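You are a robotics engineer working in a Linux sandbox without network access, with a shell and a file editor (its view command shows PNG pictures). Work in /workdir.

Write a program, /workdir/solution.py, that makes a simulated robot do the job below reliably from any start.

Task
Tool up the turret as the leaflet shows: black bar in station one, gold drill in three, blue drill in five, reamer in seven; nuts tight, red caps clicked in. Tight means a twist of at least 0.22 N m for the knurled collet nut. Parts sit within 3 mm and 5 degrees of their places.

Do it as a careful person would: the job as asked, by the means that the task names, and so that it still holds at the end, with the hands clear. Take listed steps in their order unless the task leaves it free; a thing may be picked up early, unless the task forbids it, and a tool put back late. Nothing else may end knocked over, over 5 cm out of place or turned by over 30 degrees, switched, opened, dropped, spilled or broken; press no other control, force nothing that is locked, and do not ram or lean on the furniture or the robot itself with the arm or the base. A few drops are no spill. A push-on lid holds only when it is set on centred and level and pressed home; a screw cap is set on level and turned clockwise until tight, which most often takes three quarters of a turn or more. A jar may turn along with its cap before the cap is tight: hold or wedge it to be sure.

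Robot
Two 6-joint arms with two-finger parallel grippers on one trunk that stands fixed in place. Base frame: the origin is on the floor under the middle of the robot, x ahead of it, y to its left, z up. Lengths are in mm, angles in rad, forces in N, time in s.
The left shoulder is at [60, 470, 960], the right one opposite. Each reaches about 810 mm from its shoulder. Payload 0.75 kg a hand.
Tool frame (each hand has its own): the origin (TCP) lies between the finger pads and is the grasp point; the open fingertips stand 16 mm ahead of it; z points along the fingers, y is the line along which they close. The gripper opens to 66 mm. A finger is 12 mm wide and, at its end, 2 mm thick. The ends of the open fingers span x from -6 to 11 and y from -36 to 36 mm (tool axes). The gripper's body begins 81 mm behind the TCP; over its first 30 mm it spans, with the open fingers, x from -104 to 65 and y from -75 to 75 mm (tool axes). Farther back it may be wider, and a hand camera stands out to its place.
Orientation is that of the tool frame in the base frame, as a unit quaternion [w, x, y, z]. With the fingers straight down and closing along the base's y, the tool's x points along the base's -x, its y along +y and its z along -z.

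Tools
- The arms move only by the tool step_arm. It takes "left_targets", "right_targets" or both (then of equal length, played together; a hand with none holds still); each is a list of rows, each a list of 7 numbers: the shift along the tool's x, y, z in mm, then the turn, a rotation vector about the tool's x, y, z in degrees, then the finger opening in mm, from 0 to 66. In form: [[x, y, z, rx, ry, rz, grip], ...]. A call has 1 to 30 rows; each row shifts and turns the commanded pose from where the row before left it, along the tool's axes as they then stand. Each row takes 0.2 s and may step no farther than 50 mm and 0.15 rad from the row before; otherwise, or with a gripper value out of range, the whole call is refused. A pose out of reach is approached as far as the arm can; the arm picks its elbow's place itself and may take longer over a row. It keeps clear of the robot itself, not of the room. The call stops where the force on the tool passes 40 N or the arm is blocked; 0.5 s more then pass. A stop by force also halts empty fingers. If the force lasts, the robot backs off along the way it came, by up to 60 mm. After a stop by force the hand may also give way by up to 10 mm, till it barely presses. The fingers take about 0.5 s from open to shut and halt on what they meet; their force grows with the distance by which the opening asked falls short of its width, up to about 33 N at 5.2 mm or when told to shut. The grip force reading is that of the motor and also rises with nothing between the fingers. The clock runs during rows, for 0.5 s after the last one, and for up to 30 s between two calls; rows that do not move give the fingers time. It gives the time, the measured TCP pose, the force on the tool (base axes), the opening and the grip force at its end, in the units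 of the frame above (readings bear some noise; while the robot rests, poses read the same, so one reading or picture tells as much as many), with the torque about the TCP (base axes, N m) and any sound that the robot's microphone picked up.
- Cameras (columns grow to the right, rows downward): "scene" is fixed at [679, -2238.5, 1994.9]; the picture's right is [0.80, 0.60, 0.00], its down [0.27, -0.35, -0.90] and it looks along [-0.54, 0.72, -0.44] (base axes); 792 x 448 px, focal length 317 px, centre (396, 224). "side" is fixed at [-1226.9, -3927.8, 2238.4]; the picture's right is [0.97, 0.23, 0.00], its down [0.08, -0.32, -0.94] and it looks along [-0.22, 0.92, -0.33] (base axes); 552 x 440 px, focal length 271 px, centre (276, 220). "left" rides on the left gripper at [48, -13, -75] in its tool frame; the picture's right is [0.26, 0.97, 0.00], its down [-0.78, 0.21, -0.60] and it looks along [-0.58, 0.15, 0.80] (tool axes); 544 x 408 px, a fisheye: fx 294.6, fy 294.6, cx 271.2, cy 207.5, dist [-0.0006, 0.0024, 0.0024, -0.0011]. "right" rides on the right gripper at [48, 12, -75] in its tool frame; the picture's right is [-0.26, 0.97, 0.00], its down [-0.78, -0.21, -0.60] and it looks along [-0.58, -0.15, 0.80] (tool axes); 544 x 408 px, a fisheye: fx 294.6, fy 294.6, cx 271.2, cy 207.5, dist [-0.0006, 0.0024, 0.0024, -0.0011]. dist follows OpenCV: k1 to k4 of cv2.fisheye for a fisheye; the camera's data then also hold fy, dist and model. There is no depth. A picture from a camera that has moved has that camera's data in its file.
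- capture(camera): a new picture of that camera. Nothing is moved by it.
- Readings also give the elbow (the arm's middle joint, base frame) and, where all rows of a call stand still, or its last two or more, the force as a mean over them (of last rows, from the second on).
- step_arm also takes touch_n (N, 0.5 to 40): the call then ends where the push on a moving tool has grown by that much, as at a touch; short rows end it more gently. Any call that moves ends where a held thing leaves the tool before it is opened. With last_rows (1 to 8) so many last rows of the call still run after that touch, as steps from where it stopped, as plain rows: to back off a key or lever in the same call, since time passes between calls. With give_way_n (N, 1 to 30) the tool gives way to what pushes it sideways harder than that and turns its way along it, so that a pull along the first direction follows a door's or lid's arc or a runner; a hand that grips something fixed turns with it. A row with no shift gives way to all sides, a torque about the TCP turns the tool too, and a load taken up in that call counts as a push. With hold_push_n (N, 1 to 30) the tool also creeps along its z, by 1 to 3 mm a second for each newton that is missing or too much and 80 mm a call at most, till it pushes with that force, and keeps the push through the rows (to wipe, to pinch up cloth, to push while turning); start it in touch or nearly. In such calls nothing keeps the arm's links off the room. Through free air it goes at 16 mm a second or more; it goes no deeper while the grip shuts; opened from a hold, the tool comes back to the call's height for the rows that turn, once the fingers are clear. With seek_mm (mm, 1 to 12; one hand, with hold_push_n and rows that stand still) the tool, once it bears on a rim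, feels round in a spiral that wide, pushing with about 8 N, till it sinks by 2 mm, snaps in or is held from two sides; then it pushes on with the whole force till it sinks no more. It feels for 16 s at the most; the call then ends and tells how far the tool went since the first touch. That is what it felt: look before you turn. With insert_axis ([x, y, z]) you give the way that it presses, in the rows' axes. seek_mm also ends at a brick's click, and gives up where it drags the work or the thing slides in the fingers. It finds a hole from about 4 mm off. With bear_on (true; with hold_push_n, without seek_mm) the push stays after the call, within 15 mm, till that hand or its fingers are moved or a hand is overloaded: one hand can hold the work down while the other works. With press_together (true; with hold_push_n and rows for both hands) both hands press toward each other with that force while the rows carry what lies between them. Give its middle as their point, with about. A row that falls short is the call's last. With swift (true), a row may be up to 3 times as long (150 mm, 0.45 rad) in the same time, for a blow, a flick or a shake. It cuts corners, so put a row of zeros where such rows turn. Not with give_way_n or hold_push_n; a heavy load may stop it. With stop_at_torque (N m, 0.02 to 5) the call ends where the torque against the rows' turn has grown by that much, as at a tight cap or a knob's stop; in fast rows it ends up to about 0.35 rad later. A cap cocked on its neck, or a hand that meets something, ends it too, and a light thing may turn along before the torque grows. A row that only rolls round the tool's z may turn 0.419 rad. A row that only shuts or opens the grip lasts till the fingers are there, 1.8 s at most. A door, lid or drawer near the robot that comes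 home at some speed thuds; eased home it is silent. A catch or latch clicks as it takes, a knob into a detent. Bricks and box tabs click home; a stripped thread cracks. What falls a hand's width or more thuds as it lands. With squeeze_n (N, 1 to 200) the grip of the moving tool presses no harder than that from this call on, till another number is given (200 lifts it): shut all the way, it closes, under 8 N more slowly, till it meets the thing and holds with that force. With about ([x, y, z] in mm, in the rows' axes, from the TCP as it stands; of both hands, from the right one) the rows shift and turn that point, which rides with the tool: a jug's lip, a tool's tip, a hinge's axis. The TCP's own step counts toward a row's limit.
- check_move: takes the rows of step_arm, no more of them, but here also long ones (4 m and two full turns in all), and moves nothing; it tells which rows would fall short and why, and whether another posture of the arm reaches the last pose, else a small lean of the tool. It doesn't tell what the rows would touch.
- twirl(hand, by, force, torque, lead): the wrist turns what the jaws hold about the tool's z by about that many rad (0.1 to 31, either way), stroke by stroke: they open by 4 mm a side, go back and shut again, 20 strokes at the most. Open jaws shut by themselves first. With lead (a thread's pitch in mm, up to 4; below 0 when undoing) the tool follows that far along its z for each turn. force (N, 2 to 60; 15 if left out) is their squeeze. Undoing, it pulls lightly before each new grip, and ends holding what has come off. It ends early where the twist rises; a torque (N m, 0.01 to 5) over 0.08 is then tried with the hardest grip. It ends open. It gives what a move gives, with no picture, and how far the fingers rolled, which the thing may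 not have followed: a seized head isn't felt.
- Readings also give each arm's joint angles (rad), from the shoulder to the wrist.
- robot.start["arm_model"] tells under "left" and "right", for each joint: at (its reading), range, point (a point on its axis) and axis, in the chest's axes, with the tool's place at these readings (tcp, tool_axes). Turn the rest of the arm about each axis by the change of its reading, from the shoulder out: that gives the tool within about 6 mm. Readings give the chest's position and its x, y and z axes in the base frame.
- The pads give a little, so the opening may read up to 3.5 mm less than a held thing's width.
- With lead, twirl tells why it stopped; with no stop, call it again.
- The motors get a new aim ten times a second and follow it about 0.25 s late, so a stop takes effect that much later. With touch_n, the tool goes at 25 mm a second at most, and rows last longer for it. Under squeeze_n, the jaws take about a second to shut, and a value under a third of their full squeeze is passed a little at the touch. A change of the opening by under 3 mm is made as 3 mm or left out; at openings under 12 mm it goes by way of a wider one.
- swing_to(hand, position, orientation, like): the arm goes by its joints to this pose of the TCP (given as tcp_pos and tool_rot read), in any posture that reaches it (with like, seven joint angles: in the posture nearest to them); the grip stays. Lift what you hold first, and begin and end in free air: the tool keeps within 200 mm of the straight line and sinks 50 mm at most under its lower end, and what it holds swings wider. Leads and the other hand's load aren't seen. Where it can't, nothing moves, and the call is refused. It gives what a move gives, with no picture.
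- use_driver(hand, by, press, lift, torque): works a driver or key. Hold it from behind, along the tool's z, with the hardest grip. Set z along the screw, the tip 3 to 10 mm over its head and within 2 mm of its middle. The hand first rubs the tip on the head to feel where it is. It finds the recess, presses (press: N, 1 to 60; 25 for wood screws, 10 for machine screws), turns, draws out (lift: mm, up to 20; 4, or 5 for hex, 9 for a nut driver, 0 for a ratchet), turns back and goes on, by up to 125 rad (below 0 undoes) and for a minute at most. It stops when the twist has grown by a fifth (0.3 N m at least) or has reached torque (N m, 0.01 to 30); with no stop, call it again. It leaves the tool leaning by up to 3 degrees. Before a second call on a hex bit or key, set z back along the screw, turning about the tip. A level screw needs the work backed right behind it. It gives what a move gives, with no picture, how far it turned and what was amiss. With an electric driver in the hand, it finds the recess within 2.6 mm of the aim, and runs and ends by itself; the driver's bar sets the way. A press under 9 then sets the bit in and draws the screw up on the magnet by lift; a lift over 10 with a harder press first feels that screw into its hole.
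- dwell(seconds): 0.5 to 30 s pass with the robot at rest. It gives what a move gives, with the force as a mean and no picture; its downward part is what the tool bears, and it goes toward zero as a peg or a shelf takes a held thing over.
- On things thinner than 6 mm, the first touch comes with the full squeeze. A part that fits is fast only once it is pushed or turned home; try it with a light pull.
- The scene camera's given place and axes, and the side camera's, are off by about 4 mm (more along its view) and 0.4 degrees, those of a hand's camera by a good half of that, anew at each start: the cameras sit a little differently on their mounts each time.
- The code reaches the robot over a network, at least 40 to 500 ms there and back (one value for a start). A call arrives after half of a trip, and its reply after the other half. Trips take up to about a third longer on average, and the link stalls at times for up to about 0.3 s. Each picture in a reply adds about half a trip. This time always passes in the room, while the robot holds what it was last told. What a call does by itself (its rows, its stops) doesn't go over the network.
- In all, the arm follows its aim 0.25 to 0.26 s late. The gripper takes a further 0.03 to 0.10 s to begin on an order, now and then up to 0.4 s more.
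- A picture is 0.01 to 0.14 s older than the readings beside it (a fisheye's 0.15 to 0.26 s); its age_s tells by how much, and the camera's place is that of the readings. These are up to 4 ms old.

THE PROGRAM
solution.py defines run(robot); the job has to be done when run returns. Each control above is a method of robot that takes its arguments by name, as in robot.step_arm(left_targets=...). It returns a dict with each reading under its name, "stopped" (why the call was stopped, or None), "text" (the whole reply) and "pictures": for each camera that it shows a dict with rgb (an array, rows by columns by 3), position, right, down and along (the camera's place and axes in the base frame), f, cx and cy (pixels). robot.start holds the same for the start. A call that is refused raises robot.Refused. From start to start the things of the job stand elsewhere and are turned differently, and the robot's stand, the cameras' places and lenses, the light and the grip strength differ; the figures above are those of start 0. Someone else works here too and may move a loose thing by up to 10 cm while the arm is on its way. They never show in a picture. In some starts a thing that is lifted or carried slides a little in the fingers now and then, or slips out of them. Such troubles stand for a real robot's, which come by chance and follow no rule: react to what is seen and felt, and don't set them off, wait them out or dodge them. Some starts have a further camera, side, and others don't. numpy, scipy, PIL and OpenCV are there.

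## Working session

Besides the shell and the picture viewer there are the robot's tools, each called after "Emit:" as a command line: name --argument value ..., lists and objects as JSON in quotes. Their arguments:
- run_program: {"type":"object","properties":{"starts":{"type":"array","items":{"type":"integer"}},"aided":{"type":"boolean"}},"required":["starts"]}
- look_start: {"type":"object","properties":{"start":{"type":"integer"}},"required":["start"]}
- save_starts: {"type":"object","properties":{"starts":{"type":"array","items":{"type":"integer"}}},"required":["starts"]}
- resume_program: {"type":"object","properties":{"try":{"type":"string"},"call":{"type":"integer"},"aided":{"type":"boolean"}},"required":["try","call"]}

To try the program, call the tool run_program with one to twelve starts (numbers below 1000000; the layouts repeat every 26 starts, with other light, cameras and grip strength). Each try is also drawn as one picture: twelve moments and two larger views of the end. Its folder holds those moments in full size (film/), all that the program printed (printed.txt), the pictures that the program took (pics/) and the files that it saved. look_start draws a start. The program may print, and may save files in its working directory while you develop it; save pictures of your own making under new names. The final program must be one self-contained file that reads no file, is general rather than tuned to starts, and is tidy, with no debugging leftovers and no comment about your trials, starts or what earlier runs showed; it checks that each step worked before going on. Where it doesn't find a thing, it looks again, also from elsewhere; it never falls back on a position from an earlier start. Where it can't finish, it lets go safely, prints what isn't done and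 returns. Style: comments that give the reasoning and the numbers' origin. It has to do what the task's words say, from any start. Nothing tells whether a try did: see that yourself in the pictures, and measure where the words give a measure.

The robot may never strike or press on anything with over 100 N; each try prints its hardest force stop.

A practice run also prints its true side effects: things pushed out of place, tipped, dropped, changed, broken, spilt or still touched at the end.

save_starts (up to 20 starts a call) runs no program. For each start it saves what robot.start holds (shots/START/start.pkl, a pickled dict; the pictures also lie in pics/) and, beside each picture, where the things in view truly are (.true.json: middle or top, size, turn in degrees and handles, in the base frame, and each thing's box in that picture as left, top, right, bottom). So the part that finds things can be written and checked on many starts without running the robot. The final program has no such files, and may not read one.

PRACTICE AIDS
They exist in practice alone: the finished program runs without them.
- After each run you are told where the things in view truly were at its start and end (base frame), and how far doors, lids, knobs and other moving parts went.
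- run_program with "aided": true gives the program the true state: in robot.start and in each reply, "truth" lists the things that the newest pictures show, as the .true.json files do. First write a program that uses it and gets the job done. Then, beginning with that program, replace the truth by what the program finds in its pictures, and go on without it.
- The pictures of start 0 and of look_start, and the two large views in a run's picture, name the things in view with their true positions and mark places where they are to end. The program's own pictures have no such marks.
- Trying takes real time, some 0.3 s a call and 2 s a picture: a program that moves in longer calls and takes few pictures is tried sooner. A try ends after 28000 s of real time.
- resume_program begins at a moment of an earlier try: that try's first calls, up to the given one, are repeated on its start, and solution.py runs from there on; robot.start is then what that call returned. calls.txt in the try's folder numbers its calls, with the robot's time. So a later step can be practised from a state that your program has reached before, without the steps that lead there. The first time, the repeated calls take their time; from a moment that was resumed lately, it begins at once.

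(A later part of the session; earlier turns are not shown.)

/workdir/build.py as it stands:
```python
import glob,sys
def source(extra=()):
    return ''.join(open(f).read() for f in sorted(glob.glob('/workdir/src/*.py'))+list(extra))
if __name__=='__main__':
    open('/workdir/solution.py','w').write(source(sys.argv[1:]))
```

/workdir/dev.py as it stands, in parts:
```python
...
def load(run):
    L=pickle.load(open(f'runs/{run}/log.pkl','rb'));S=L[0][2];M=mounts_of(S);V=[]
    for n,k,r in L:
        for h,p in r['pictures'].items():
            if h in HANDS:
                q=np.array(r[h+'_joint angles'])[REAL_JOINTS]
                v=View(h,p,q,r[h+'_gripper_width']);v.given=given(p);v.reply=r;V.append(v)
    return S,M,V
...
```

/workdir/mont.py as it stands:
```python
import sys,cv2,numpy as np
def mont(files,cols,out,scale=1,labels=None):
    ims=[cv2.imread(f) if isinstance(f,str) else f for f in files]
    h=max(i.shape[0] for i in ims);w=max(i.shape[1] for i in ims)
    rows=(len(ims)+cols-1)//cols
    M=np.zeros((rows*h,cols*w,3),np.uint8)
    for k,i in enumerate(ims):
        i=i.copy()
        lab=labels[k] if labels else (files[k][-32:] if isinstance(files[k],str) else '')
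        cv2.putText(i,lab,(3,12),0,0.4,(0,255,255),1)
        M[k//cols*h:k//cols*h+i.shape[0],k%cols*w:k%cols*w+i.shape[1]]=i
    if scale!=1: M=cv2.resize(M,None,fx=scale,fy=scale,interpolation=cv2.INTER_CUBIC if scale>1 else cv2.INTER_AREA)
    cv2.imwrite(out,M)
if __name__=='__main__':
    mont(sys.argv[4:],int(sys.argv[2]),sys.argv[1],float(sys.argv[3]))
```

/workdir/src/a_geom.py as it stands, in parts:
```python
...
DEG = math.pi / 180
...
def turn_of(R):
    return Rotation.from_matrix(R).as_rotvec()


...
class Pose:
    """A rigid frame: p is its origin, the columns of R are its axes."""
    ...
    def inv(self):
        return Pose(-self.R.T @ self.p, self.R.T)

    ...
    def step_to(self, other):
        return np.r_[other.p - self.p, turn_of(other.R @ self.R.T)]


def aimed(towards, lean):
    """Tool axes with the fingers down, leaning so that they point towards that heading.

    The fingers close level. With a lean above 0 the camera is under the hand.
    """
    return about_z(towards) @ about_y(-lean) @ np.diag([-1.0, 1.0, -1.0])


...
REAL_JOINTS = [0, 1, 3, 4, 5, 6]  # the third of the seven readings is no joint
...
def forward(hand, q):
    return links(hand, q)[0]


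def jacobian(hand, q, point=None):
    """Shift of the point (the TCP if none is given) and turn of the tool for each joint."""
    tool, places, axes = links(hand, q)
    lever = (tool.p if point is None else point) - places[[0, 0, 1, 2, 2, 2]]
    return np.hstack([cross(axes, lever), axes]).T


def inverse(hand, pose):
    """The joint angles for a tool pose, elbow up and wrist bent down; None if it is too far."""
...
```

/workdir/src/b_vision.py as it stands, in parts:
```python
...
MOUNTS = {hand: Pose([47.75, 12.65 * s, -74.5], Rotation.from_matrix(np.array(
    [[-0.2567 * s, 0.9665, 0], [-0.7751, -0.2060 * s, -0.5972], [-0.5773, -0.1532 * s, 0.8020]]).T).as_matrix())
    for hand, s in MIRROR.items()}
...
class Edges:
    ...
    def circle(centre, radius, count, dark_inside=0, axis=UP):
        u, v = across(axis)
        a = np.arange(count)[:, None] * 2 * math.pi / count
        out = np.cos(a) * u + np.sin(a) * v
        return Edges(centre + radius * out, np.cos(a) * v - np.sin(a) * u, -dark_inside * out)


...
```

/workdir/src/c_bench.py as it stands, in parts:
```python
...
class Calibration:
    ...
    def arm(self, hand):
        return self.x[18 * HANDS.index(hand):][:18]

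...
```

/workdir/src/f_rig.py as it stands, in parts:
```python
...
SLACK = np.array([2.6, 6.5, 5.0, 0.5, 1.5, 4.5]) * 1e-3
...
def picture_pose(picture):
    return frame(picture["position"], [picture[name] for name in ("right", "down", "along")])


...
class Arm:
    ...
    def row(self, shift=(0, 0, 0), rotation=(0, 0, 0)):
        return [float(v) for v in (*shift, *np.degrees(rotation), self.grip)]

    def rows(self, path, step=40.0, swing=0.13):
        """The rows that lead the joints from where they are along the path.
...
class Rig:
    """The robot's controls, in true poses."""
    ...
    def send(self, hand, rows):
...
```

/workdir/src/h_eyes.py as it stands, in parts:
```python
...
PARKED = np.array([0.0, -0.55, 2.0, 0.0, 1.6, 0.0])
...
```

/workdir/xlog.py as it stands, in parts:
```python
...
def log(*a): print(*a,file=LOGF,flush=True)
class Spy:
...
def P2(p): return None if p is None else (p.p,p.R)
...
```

```bash
cd /workdir && cat > t21.py <<'E'
from dev import *
np.set_printoptions(precision=1,suppress=True,linewidth=220)
S=pickle.load(open(f'runs/{sys.argv[1]}/servo.pkl','rb'));a,b=int(sys.argv[2]),int(sys.argv[3])
for s in S:
    if a<=s['call']<=b:
        h=s['hand'];st=s['q0'] if s['aim'] is None else s['aim']
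        f=lambda q:forward(h,q)([3.5,0,25])
        print(s['call'],'A' if s['aim'] is not None else ' ',s['k'].get('rest',0),'want',(s['goal']-st)*1e3,'rev',''.join('R' if x*y<0 else '.' for x,y in zip(s['way0'],s['way'])),'err',(s['q']-s['goal'])*1e3,'mm',f(s['goal'])-f(st),f(s['q'])-f(s['goal']))
print(s['q'])
E
python3 t21.py 023_start1 157 188
```

```text
157   1 want [  421.3   434.5 -1073.1 -2742.3   103.9  3373.9] rev RR.... err [ -3.8  -4.5  -0.5 -16.4   6.9  15.3] mm [ 67.  195.2  35.3] [ 4.  -3.1  4. ]
158   1 want [  3.8  11.6   2.2   6.5 -13.5  -3.8] rev ...R.R err [-3.5 -2.8  3.4  7.9 -4.4 -8.2] mm [-3.9  3.1 -8.4] [ 0.9 -0.9  0.4]
160   1 want [  4.2  20.8  -1.6 -28.9  -9.8  36.1] rev ..RR.R err [  1.1   4.1  -2.4  11.7   2.8 -11.9] mm [ -1.2   1.2 -11.1] [-1.6  0.3 -2.9]
161   1 want [ -1.1  -4.1   2.4 -11.7  -2.8  11.9] rev RRR... err [ 1.6  5.5 -6.  -2.   2.3  1.7] mm [ 1.6 -0.3  2.9] [-0.2  0.8 -1.4]
162   1 want [-1.6  2.1  6.6 -8.1 -8.3  9.9] rev .R.... err [ 1.  -3.   3.8 -7.5 -4.6  9.7] mm [ 0.3 -0.9 -3. ] [-0.3  0.8  1.4]
163   1 want [-1.   3.  -3.8  7.5  4.6 -9.7] rev ..RRRR err [ 1.1  1.4 -3.6  5.9 10.  -9.5] mm [ 0.3 -0.8 -1.4] [-0.5 -0.8 -0.8]
164   1 want [ -1.1  -1.4   3.6  -5.9 -10.    9.5] rev .RRRRR err [ 1.   1.7 -1.5 -3.3 -4.4  4.5] mm [0.5 0.8 0.8] [-0.2  1.4  0.1]
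165   1 want [-1.  -1.7  1.5  3.3  4.4 -4.5] rev ...RRR err [ 0.8  1.1  2.1  2.5  1.1 -0.6] mm [ 0.2 -1.4 -0.1] [-1.  -0.4 -2. ]
166   1 want [-0.8 -1.1 -2.1 -2.5 -1.1  0.6] rev ..RRRR err [ 1.1  1.2  1.7 -5.8 -6.9  5.6] mm [1.  0.4 2. ] [-0.6  1.3 -0.5]
167   1 want [-1.1 -1.2 -1.7  5.8  6.9 -5.6] rev ...RRR err [ 0.8  1.1 -0.   4.6  9.7 -3.1] mm [ 0.6 -1.3  0.5] [-0.7 -1.6 -1.9]
168   1 want [ -0.8  15.6   0.3 -26.2 -21.9  27.7] rev .R.RRR err [-0.  -3.4 -6.9  6.6  0.2 -7.8] mm [ 0.9  1.6 -7.5] [0.8 2.  4.9]
170 A 0 want [   9.   -37.9   79.6 -231.1  -53.4  226.5] rev RRR... err [ -4.3  12.8 -13.7  21.8   1.3 -22.7] mm [ 1.9  0.3 14.2] [ 1.9 -0.8 -5. ]
171   1 want [ 3.2 -9.1  2.6 -7.8  1.8  6.7] rev ....R. err [ -2.8  -6.2  15.1 -23.8  -8.8  24.3] mm [-0.7  1.6  5.9] [ 0.9 -2.   0.3]
172   1 want [  2.8   6.2 -15.1  23.8   8.8 -24.3] rev .RRR.R err [-0.3 -6.4  9.1 -6.5  1.5  4.6] mm [-0.9  2.  -0.3] [-0.1 -1.7  1.1]
173   1 want [ 0.2 14.7 -9.5 -7.6 -5.7 11. ] rev ...RRR err [  0.3 -11.2  -5.1   0.6   2.1  -0.1] mm [ 0.2  1.7 -5.5] [ 1.5  2.1 10. ]
174   1 want [-0.3 11.2  5.1 -0.6 -2.1  0.1] rev ..R... err [ 0.6  4.5 -5.5  0.6 -0.6  1.7] mm [ -1.5  -2.1 -10. ] [ 0.   1.  -0.9]
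175   1 want [-0.6 -4.5  5.5 -0.6  0.6 -1.7] rev .R...R err [  0.2   4.9  -5.7  11.8   0.4 -21.4] mm [-0.  -1.   0.9] [-0.4  0.6 -2. ]
176   1 want [ -0.2  -4.9   5.7 -11.8  -0.4  21.4] rev .....R err [ 1.1  4.8  0.9 -3.5 -6.2  8.1] mm [ 0.4 -0.6  2. ] [-1.3  1.  -3.2]
177   1 want [-1.1 -4.8 -0.9  3.5  6.2 -8.1] rev R.RRRR err [ 2.2  4.5  0.8 -4.5  5.8  4.1] mm [ 1.3 -1.   3.2] [-1.  -0.9 -3.5]
178   1 want [-2.2 -4.5 -0.8  4.5 -5.8 -4.1] rev ....R. err [  2.2   3.4  -0.9  15.9   0.2 -17. ] mm [1.  0.9 3.5] [-2.4  0.8 -3.3]
179   1 want [ -2.3  14.6  -0.9 -45.5  -8.5  49.8] rev .R.R.R err [  2.1 -14.7   0.4 -15.6   0.6  21.8] mm [ 2.6 -0.8 -6. ] [ 1.   2.6 11.5]
181 A 0 want [  1.1 -31.9  11.6 -16.1  -0.5  13.4] rev .RR... err [-0.3 -1.2 -1.8 -4.  -3.1 11.1] mm [ 1.2  1.9 19. ] [0.5 1.  2.1]
182   1 want [-2.2 -2.9  9.1 -0.7 -0.5 -7. ] rev .....R err [ 0.8  2.2 -4.  -5.6  3.6  5.8] mm [ 0.1 -2.6 -1.8] [0.6 0.2 0.4]
183   1 want [-0.8  6.1  3.7 -9.7 -7.4 11. ] rev .R...R err [ 0.6 -6.3  6.9 -1.8 -0.4  0.8] mm [-0.5 -0.2 -4.8] [-0.8 -0.4  1.7]
184   1 want [-0.6  6.3 -6.9  1.8  0.4 -0.8] rev ..RR.R err [ -0.9  -5.9   4.7   6.1   0.5 -10.1] mm [ 0.8  0.4 -1.7] [-0.1 -0.9  1.7]
185   1 want [ 0.9  5.9 -4.7 -6.1 -0.5 10.1] rev R..R.R err [ -1.6  -6.3   4.4 -12.4  -3.3  12.2] mm [ 0.1  0.9 -1.7] [ 1.2 -0.2  3.7]
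186   1 want [  1.6   6.3  -4.4  12.4   3.3 -12.2] rev ...RRR err [-1.1 -0.5 -7.6  1.2  4.  -3.5] mm [-1.2  0.2 -3.7] [1.9 0.3 3.4]
187   1 want [ 1.1  0.5  7.6 -1.2 -4.   3.5] rev ..RRRR err [-0.5 -1.1  0.1  2.1  0.9  7.8] mm [-1.9 -0.3 -3.4] [ 0.3 -0.3  0.5]
188   1 want [  0.5  19.   -1.7 -34.4  -8.4  27.6] rev ..R... err [ -0.4  -4.5   0.4  11.9  -3.3 -18.2] mm [-0.1  0.3 -9.8] [-0.4  0.8  2.2]
[ 1.   0.9  1.2 -1.4  0.4  1.7]
```

```bash
cd /workdir && cat > t22.py <<'E'
from dev import *
import matplotlib
np.set_printoptions(precision=1,suppress=True,linewidth=220)
E
python3 t22.py 2>&1 | tail -1; cat > t22.py <<'E'
from dev import *
np.set_printoptions(precision=2,suppress=True,linewidth=220)
def tau(h,q,F,M):
    J=jacobian(h,q);return J[:3].T@F/1000+J[3:].T@M
if __name__=='__main__':
  S=pickle.load(open(f'runs/{sys.argv[1]}/servo.pkl','rb'));a,b=int(sys.argv[2]),int(sys.argv[3])
  for s in S:
    if a<=s['call']<=b:
        h=s['hand'];st=s['q0'] if s['aim'] is None else s['aim']
        dc=s['goal']-st+(s['way']-s['way0'])*SLACK;dq=s['q']-s['q0'];t=tau(h,s['q'],s['F'],s['M'])
        print(s['call'],' | '.join('%6.1f %6.1f %5.2f'%(np.clip(dc[j]*1e3,-999,999),np.clip(dq[j]*1e3,-999,999),t[j]) for j in range(6)))
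E
python3 t22.py 023_start1 140 188
```

```text
ModuleNotFoundError: No module named 'matplotlib'
140    3.5    0.8 -0.56 | -106.8 -107.2 -0.28 |   81.9   83.5 -3.98 |   -5.1  -14.0 -0.18 |   19.8   17.8 -2.65 |    2.5   10.6 -0.04
142  -44.6  -33.8  0.30 | -318.1 -329.6 -0.55 |  304.1  308.5 -3.97 |   72.9   80.6  0.16 |  389.4  385.0 -2.55 | -123.5 -124.3  0.09
145 -231.8 -233.5  0.10 |  202.5  183.2 -1.84 |  449.9  446.8 -1.75 |  999.0  999.0  0.26 | -492.6 -487.6  0.71 | -999.0 -999.0  0.00
147   25.5   20.9  0.05 |   46.3   46.0 -1.33 |  -46.8  -31.5  1.44 |   23.5   38.9 -0.26 |   -8.3  -10.9  0.33 |   -9.1  -15.4  0.05
148   17.0   15.5  0.30 |   48.2   46.4 -0.69 |  -53.3  -55.8  1.92 |    8.7   -2.3 -0.46 |   -4.7   -5.2  0.22 |   -3.6    2.7 -0.10
149   14.1   11.6 -0.42 |   37.5   37.2 -1.21 |  -35.0  -31.3  1.77 |   25.7   23.0 -0.25 |   -5.5   -1.3  0.18 |  -10.5   -8.2  0.04
150    2.5    1.3  0.43 |    0.3    2.6 -0.43 |   -3.7   -9.3  2.20 |    2.7   -4.7 -0.45 |   -4.2   -3.9  0.20 |   -2.3    0.4 -0.04
151    1.3    5.0 -1.42 |  -15.2    0.4  0.89 |   15.6    2.8 -1.51 |    7.4   17.4  0.46 |   -0.3   -5.7 -0.44 |   -2.7   -7.9  0.04
153    0.0    0.7 -1.00 |  -23.4  -15.3  2.80 |    4.8    2.7 -0.59 |  -30.6  -28.7  0.20 |  -10.6  -11.9 -0.78 |   42.3   40.6 -0.04
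154   -0.6    2.3 -0.22 |  -54.2  -53.1  3.12 |    9.6    6.8 -0.29 |  -67.0  -75.1  0.09 |  -19.1  -18.2 -0.66 |   66.4   72.2 -0.02
155   -8.1   -0.6  0.17 |  -46.0  -46.3  2.33 |    7.5   10.3 -0.71 |  -67.5  -61.4  0.10 |  -19.7  -16.9 -0.38 |   77.9   68.6 -0.03
157  426.5  417.5  0.15 |  447.5  430.0 -2.62 | -999.0 -999.0 -1.73 | -999.0 -999.0 -0.27 |  103.9  110.8 -0.37 |  999.0  999.0 -0.02
158    3.8    0.3 -0.36 |   11.6    8.8 -2.20 |    2.2    5.6 -1.27 |    7.5   14.4 -0.24 |  -13.5  -17.9 -0.09 |  -12.8  -12.0  0.02
160    4.2    5.3 -1.92 |   20.8   24.9 -0.27 |  -11.6   -4.1  2.53 |  -29.9  -17.2  0.09 |   -9.8   -7.0  2.25 |   45.1   24.1 -0.02
161   -6.3    0.5  0.98 |  -17.1    1.4 -0.29 |   12.4   -3.6 -1.62 |  -11.7  -13.8 -0.29 |   -2.8   -0.5 -1.14 |   11.9   13.7 -0.17
162   -1.6   -0.6  0.68 |   15.1   -0.8 -2.05 |    6.6   10.4 -2.06 |   -8.1  -15.6 -0.19 |   -8.3  -12.9 -0.85 |    9.9   19.6  0.01
163   -1.0    0.1 -1.30 |    3.0    4.4  0.95 |  -13.8   -7.4  3.69 |    8.5   13.4  0.41 |    7.6   14.6  2.45 |  -18.7  -19.1  0.07
164   -1.1   -0.1  1.72 |  -14.4    0.3 -0.19 |   13.6    2.1 -1.83 |   -6.9   -9.3 -0.20 |  -13.0  -14.4 -1.39 |   18.5   13.9 -0.14
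165   -1.0   -0.2  1.79 |   -1.7   -0.5  0.86 |    1.5    3.6 -1.09 |    4.3    5.8  0.25 |    7.4    5.6 -1.38 |  -13.5   -5.1  0.16
166   -0.8    0.3  1.06 |   -1.1    0.1  2.02 |  -12.1   -0.4  0.90 |   -3.5   -8.3  0.21 |   -4.1   -8.0 -0.12 |    9.6    6.3 -0.04
167   -1.1   -0.3  0.02 |   -1.2   -0.1  3.37 |   -1.7   -1.7  3.24 |    6.8   10.3  0.53 |    9.9   16.6  1.19 |  -14.6   -8.7  0.05
168   -0.8   -0.8 -1.66 |   28.6   12.2 -1.27 |    0.3   -6.5  2.02 |  -27.2  -19.6  0.03 |  -24.9  -21.7  2.13 |   36.7   19.9 -0.04
170   14.2    5.6  1.32 |  -50.9  -20.3  2.69 |   89.6   70.9 -1.40 | -231.1 -213.7 -0.13 |  -53.4  -52.7 -1.77 |  226.5  212.6 -0.06
171    3.2    0.3  1.29 |   -9.1  -15.4  2.49 |    2.6   17.7 -1.78 |   -7.8  -31.7 -0.17 |    4.8   -7.0 -1.86 |    6.7   31.0 -0.03
172    2.8    2.6 -1.32 |   19.2   -0.2  1.39 |  -25.1   -6.0  2.53 |   24.8   17.4  0.36 |    8.8   10.3  1.28 |  -33.3  -19.7  0.07
173    0.2    0.6 -2.11 |   14.7    3.5 -0.88 |   -9.5  -14.5  2.14 |   -8.6   -7.0  0.04 |   -8.7   -3.7  2.06 |   20.0   10.8 -0.10
174   -0.3    0.3 -1.24 |   11.2   15.7 -2.35 |   15.1   -0.4 -0.45 |   -0.6   -0.1 -0.06 |   -2.1   -2.6  0.63 |    0.1    1.8  0.10
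175   -0.6   -0.4  0.47 |  -17.5    0.3  1.43 |    5.5   -0.2 -0.72 |   -0.6   11.2 -0.05 |    0.6    0.9 -0.92 |  -10.7  -23.1  0.01
176   -0.2    0.9  0.66 |   -4.9   -0.0  1.17 |    5.7    6.6 -1.63 |  -11.8  -15.3 -0.18 |   -0.4   -6.6 -1.31 |   30.4   29.5 -0.01
177   -6.3    1.1  0.58 |   -4.8   -0.4  2.73 |  -10.9   -0.1  0.87 |    4.5   -1.0  0.24 |    9.2   12.1 -0.47 |  -17.1   -4.0  0.02
178   -2.2    0.1  0.06 |   -4.5   -1.1  4.35 |   -0.8   -1.6  2.81 |    4.5   20.4  0.48 |   -8.8   -5.7  0.50 |   -4.1  -21.1  0.02
179   -2.3   -0.2 -1.10 |   27.6   -0.1 -1.88 |   -0.9   -0.4  0.53 |  -46.5  -61.1 -0.04 |   -8.5   -7.9  1.12 |   58.8   71.6 -0.03
181    1.1   -0.2  2.19 |  -44.9  -16.0  2.90 |   21.6    6.3 -1.40 |  -16.1   -2.9 -0.05 |   -0.5   -3.3 -2.03 |   13.4    3.7 -0.04
182   -2.2   -1.4  2.08 |   -2.9   -0.7  2.51 |    9.1    5.2 -1.35 |   -0.7   -6.3  0.11 |   -0.5    3.1 -1.96 |  -16.0   -1.2  0.15
183   -0.8   -0.1  0.50 |   19.1   -0.2  0.47 |    3.7   10.5  0.35 |   -9.7  -11.5  0.09 |   -7.4   -7.8 -0.11 |   20.0   11.8  0.01
184   -0.6   -1.6 -0.97 |    6.3    0.4  0.39 |  -16.9   -2.2  2.18 |    2.8    8.0  0.32 |    0.4    0.9  1.37 |   -9.8  -10.9  0.06
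185    6.1   -0.6 -1.06 |    5.9   -0.4 -1.60 |   -4.7   -0.3  0.46 |   -7.1  -18.5 -0.03 |   -0.5   -3.8  1.00 |   19.1   22.4 -0.03
186    1.6    0.4 -1.54 |    6.3    5.8 -1.06 |   -4.4  -11.9  2.06 |   13.4   13.6  0.24 |    6.3    7.3  1.71 |  -21.2  -15.7  0.04
187    1.1    0.6 -0.27 |    0.5   -0.6 -1.14 |   17.6    7.7 -0.75 |   -2.2    0.9 -0.13 |   -7.0   -3.1  0.06 |   12.5   11.3  0.03
188    0.5    0.1 -1.30 |   19.0   14.5 -3.02 |  -11.7   -1.3  0.23 |  -34.4  -22.6 -0.08 |   -8.4  -11.7  1.29 |   27.6    9.4 -0.02
```

```bash
cd /workdir && cat > ex15.py <<'E'
def run(robot):
    rig=Rig(Spy(robot));h='right';arm=rig.arms[h];D=[]
    st=dict(q=arm.q.copy(),C=forward(h,arm.q))
    D.append(('start',arm.q.copy(),arm.q.copy(),arm.force,arm.moment))
    def go(goal,tag,rest=1,n=None):
        q=st['q'];n=n or max(1,math.ceil(np.abs(goal-q).max()/0.06));rows=[]
        for k in range(1,n+1):
            P=forward(h,q+(goal-q)*k/n);m=st['C'].inv()@P;rows.append(arm.row(m.p,turn_of(m.R)));st['C']=P
        rig.send(h,rows+[arm.row()]*rest);st['q']=goal
        D.append((tag,goal.copy(),arm.q.copy(),arm.force,arm.moment))
    go(PARKED,'park')
    for i,(p,hd,lean) in enumerate((((350,-150,960),50,30),((500,80,950),30,50),((430,-80,950),80,30))):
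        q=inverse(h,Pose(p,aimed(hd*DEG,lean*DEG)));log(q)
        go(q,'at')
        for d in np.r_[np.arange(0,30,2.),np.arange(30,-30,-2.),np.arange(-30,20,2.)]: go(q+d*1e-3,'ramp%d'%i,rest=1)
        for d in (-30,0,-30,0,30,0,30,0,-20,-10,0,10,20,10,0,-10): go(q+d*1e-3,'step%d'%i,rest=1)
    go(PARKED,'park')
    pickle.dump(D,open('ramp.pkl','wb'))
E
python3 build.py xlog.py ex15.py
```

```text
(no output)
```

Emit:
run_program --starts '[1]'

```text
start 1: the program crashed; ended at 84 s after 73 calls; force stops 0; side effects: none; picture: runs/024_start1/film.png
truly, at the start (base frame, mm): boring holder middle [335.0, 404.0, 775.0], turned 148.0 degrees; reducing sleeve middle [320.0, 158.0, 759.0], turned 31.0 degrees; boring holder middle [554.0, 149.0, 775.0], turned 95.0 degrees; reducing sleeve middle [618.0, -342.0, 759.0], turned -47.0 degrees; collet holder middle [321.0, 204.0, 763.0], turned -90.0 degrees; spring collet middle [628.0, -267.0, 759.0], turned -46.0 degrees; collet holder middle [644.0, 341.0, 778.0], turned -71.0 degrees; spring collet middle [274.0, -158.0, 759.0], turned 151.0 degrees; twist drill middle [505.0, -173.0, 801.0], turned -90.0 degrees; boring bar middle [505.0, -227.0, 794.0], turned -90.0 degrees; knurled collet nut middle [536.0, 411.0, 753.0], turned -13.0 degrees; knurled collet nut middle [296.0, 297.0, 753.0], turned 178.0 degrees; blanking cap middle [340.0, -363.0, 762.0], turned -127.0 degrees; blanking cap middle [444.0, -133.0, 754.0], turned 153.0 degrees; blanking cap middle [271.0, -214.0, 754.0], turned 0.0 degrees; blanking cap middle [567.0, -230.0, 754.0], turned 27.0 degrees
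truly, at the end (base frame, mm): boring holder middle [335.0, 404.0, 775.0], turned 148.0 degrees; reducing sleeve middle [320.0, 158.0, 759.0], turned 31.0 degrees; boring holder middle [554.0, 149.0, 775.0], turned 95.0 degrees; reducing sleeve middle [618.0, -342.0, 759.0], turned -47.0 degrees; collet holder middle [321.0, 204.0, 763.0], turned -90.0 degrees; spring collet middle [628.0, -267.0, 759.0], turned -46.0 degrees; collet holder middle [644.0, 341.0, 778.0], turned -71.0 degrees; spring collet middle [274.0, -158.0, 759.0], turned 151.0 degrees; twist drill middle [505.0, -173.0, 801.0], turned -90.0 degrees; boring bar middle [505.0, -227.0, 794.0], turned -90.0 degrees; reamer middle [505.0, -282.0, 796.0], turned -90.0 degrees; short spot drill middle [505.0, -338.0, 785.0], turned -90.0 degrees; knurled collet nut middle [536.0, 411.0, 753.0], turned -13.0 degrees; knurled collet nut middle [296.0, 297.0, 753.0], turned 178.0 degrees; blanking cap middle [444.0, -133.0, 754.0], turned 153.0 degrees; blanking cap middle [271.0, -214.0, 754.0], turned 0.0 degrees
Traceback (most recent call last):
  File "solution.py", line 1002, in send
    reply = self.read(self.robot.step_arm(**{f"{hand}_targets": rows[first:first + 30]}))
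                      ~~~~~~~~~~~~~~~~~~~^^^^^^^^^^^^^^^^^^^^^^^^^^^^^^^^^^^^^^^^^^^^^^^
  File "solution.py", line 2278, in f
    r=getattr(s._r,name)(**k); s.n+=1; s.last=r
Refused: row 1 steps farther than a row can; nothing moved

The above exception was the direct cause of the following exception:

Traceback (most recent call last):
  File "solution.py", line 2399, in run
    for d in (-30,0,-30,0,30,0,30,0,-20,-10,0,10,20,10,0,-10): go(q+d*1e-3,'step%d'%i,rest=1)
                                                               ~~^^^^^^^^^^^^^^^^^^^^^^^^^^^^
  File "solution.py", line 2392, in go
    rig.send(h,rows+[arm.row()]*rest);st['q']=goal
    ~~~~~~~~^^^^^^^^^^^^^^^^^^^^^^^^^
  File "solution.py", line 1004, in send
    raise Trouble(f"a move of the {hand} arm was refused: {refusal}") from refusal
<run_path>.Trouble: a move of the right arm was refused: row 1 steps farther than a row can; nothing moved
```

```bash
cd /workdir && sed -i 's#/0.06))#/0.03))#' ex15.py && python3 build.py xlog.py ex15.py
```

```text
(no output)
```

Emit:
run_program --starts '[1]' --aided true

```text
start 1: the program ran to its end; ended at 325 s after 268 calls; force stops 0; side effects: none; picture: runs/025_start1/film.png
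truly, at the start (base frame, mm): boring holder middle [335.0, 404.0, 775.0], turned 148.0 degrees; reducing sleeve middle [320.0, 158.0, 759.0], turned 31.0 degrees; boring holder middle [554.0, 149.0, 775.0], turned 95.0 degrees; reducing sleeve middle [618.0, -342.0, 759.0], turned -47.0 degrees; collet holder middle [321.0, 204.0, 763.0], turned -90.0 degrees; spring collet middle [628.0, -267.0, 759.0], turned -46.0 degrees; collet holder middle [644.0, 341.0, 778.0], turned -71.0 degrees; spring collet middle [274.0, -158.0, 759.0], turned 151.0 degrees; twist drill middle [505.0, -173.0, 801.0], turned -90.0 degrees; boring bar middle [505.0, -227.0, 794.0], turned -90.0 degrees; knurled collet nut middle [536.0, 411.0, 753.0], turned -13.0 degrees; knurled collet nut middle [296.0, 297.0, 753.0], turned 178.0 degrees; blanking cap middle [340.0, -363.0, 762.0], turned -127.0 degrees; blanking cap middle [444.0, -133.0, 754.0], turned 153.0 degrees; blanking cap middle [271.0, -214.0, 754.0], turned 0.0 degrees; blanking cap middle [567.0, -230.0, 754.0], turned 27.0 degrees
truly, at the end (base frame, mm): boring holder middle [335.0, 404.0, 775.0], turned 148.0 degrees; reducing sleeve middle [320.0, 158.0, 759.0], turned 31.0 degrees; boring holder middle [554.0, 149.0, 775.0], turned 95.0 degrees; reducing sleeve middle [618.0, -342.0, 759.0], turned -47.0 degrees; collet holder middle [321.0, 204.0, 763.0], turned -90.0 degrees; spring collet middle [628.0, -267.0, 759.0], turned -46.0 degrees; collet holder middle [644.0, 341.0, 778.0], turned -71.0 degrees; spring collet middle [274.0, -158.0, 759.0], turned 151.0 degrees; knurled collet nut middle [536.0, 411.0, 753.0], turned -13.0 degrees; knurled collet nut middle [296.0, 297.0, 753.0], turned 178.0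 degrees; blanking cap middle [340.0, -363.0, 762.0], turned -127.0 degrees; blanking cap middle [444.0, -133.0, 754.0], turned 153.0 degrees; blanking cap middle [271.0, -214.0, 754.0], turned 0.0 degrees; blanking cap middle [567.0, -230.0, 754.0], turned 27.0 degrees
```

```bash
cd /workdir && cat > plot.py <<'E'
import cv2,numpy as np
def panel(series,w=260,h=220,title='',lim=None):
    im=np.full((h,w,3),255,np.uint8);A=np.vstack([np.c_[x,y] for x,y,_,_ in series]);lo,hi=A.min(0),A.max(0)
    if lim is not None: lo[1],hi[1]=lim
    hi=np.maximum(hi,lo+1e-6);f=lambda x,y:np.c_[30+(np.array(x)-lo[0])/(hi[0]-lo[0])*(w-36),h-16-(np.array(y)-lo[1])/(hi[1]-lo[1])*(h-32)].astype(np.int32)
    if lo[1]<0<hi[1]: cv2.polylines(im,[f([lo[0],hi[0]],[0,0])],False,(200,200,200),1)
    for x,y,c,line in series:
        P=f(x,y)
        if line: cv2.polylines(im,[P],False,c,1,cv2.LINE_AA)
        for p in P: cv2.circle(im,tuple(int(v) for v in p),2 if line else 1,c,-1)
    T=lambda s,p:cv2.putText(im,s,p,0,.35,(0,0,0),1,cv2.LINE_AA)
    T(title,(90,10));T('%.3g'%hi[1],(0,20));T('%.3g'%lo[1],(0,h-16));T('%.3g'%lo[0],(28,h-3));T('%.3g'%hi[0],(w-32,h-3));return im
E
cat > t23.py <<'E'
from dev import *
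from plot import panel
D=pickle.load(open(glob.glob('runs/025*/ramp.pkl')[0],'rb'));rows=[]
for i in range(3):
    R=[d for d in D if d[0]=='ramp%d'%i];S=[d for d in D if d[0]=='step%d'%i];q0=R[0][1];print(q0)
    f=lambda R,j:(np.array([d[1][j]-q0[j] for d in R])*1e3,np.array([d[2][j]-q0[j] for d in R])*1e3)
    rows.append(np.hstack([panel([(*f(R,j),(200,0,0),1),(*f(S,j),(0,0,220),0)],250,250,title='j%d'%(j+1)) for j in range(6)]))
cv2.imwrite('v/a.png',np.vstack(rows))
E
python3 t23.py
```

```text
[ 0.82  0.    2.01  0.04  0.61 -0.08]
[ 0.99  0.86  0.82 -0.55  0.73  0.75]
[ 0.69  0.4   1.48  0.43  0.9  -0.91]
```

View /workdir/v/a.png

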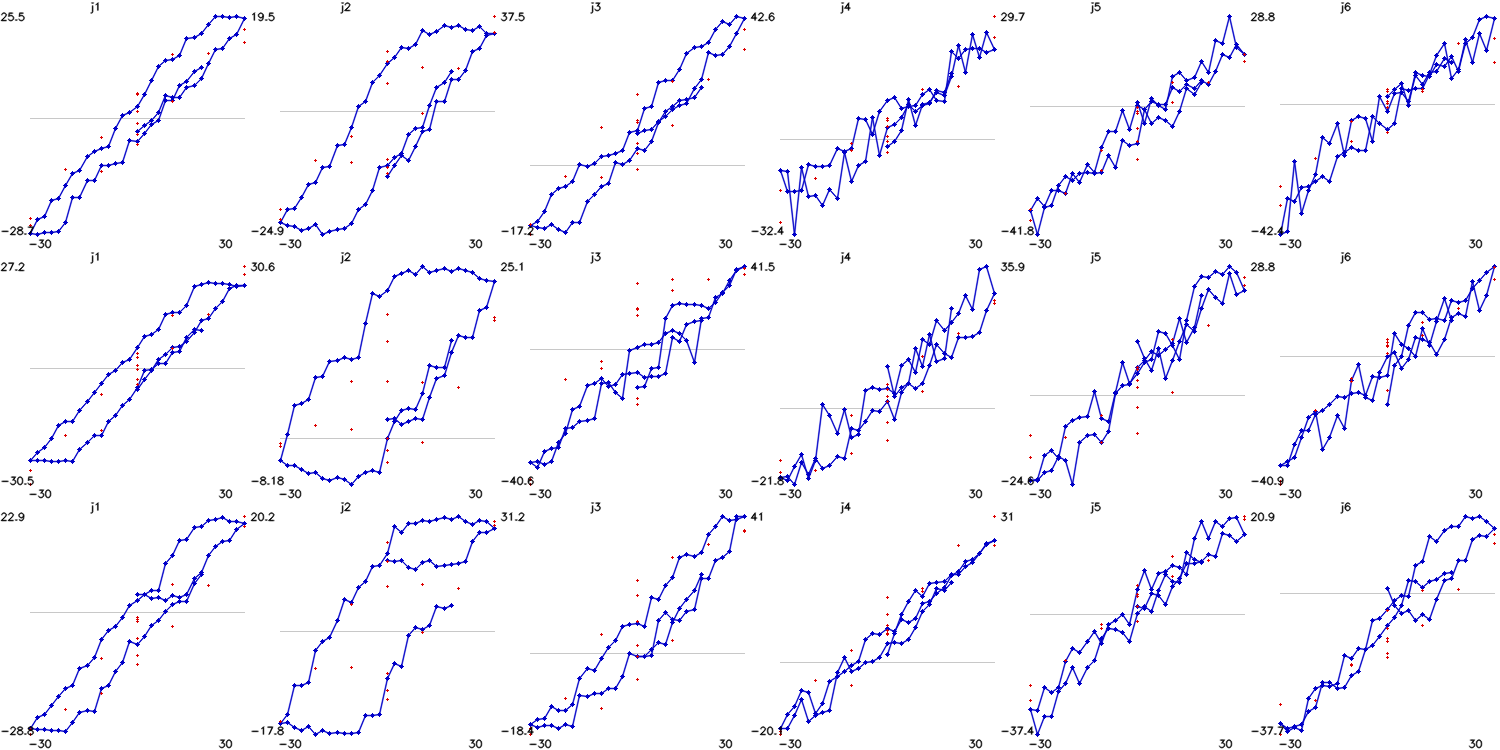

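```bash
cd /workdir && ls runs/*/log.pkl | tail -5; cat > t24.py <<'E'
from dev import *
f=sorted(glob.glob('runs/*/log.pkl'))[-1]
L=pickle.load(open(f,'rb'));A=[];B=[];C=[]
last=None
for n,k,r in L:
    if n!='capture': last=r;continue
    h=k['camera'];w,*xyz=last[h+'_tool_rot'];P=Pose(last[h+'_tcp_pos'],Rotation.from_quat([*xyz,w]).as_matrix())
    w,*xyz=r[h+'_tool_rot'];P2=Pose(r[h+'_tcp_pos'],Rotation.from_quat([*xyz,w]).as_matrix())
    q=np.array(r[h+'_joint angles'])[REAL_JOINTS];K=picture_pose(r['pictures'][h])@MOUNTS[h].inv()
    if h=='right':
        A.append(K.step_to(P2));B.append(K.step_to(forward(h,q)));C.append(P.step_to(P2))
for X in (A,B,C):
    X=np.array(X)*[1,1,1,1e3,1e3,1e3];print(len(X),X.mean(0),X.std(0))
print(r['pictures'][h]['position'],r['pictures'][h]['right'],r[h+'_tcp_pos'],r[h+'_tool_rot'],r[h+'_joint angles'],r[h+'_elbow'])
D=pickle.load(open(glob.glob('runs/025*/ramp.pkl')[0],'rb'))
R=[d for d in D if d[0]=='ramp1'][15:45]
for d in R: print((d[2]-d[1])*1e3, forward('right',d[1]).step_to(forward('right',d[2]))*[1,1,1,1e3,1e3,1e3])
E
python3 t24.py
```

```text
runs/008_start0/log.pkl
runs/008_start3/log.pkl
runs/008_start8/log.pkl
runs/009_start0/log.pkl
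runs/010_start0/log.pklTraceback (most recent call last):
  File "/workdir/t24.py", line 13, in <module>
    X=np.array(X)*[1,1,1,1e3,1e3,1e3];print(len(X),X.mean(0),X.std(0))
      ~~~~~~~~~~~^~~~~~~~~~~~~~~~~~~~
ValueError: operands could not be broadcast together with shapes (0,) (6,) 
```

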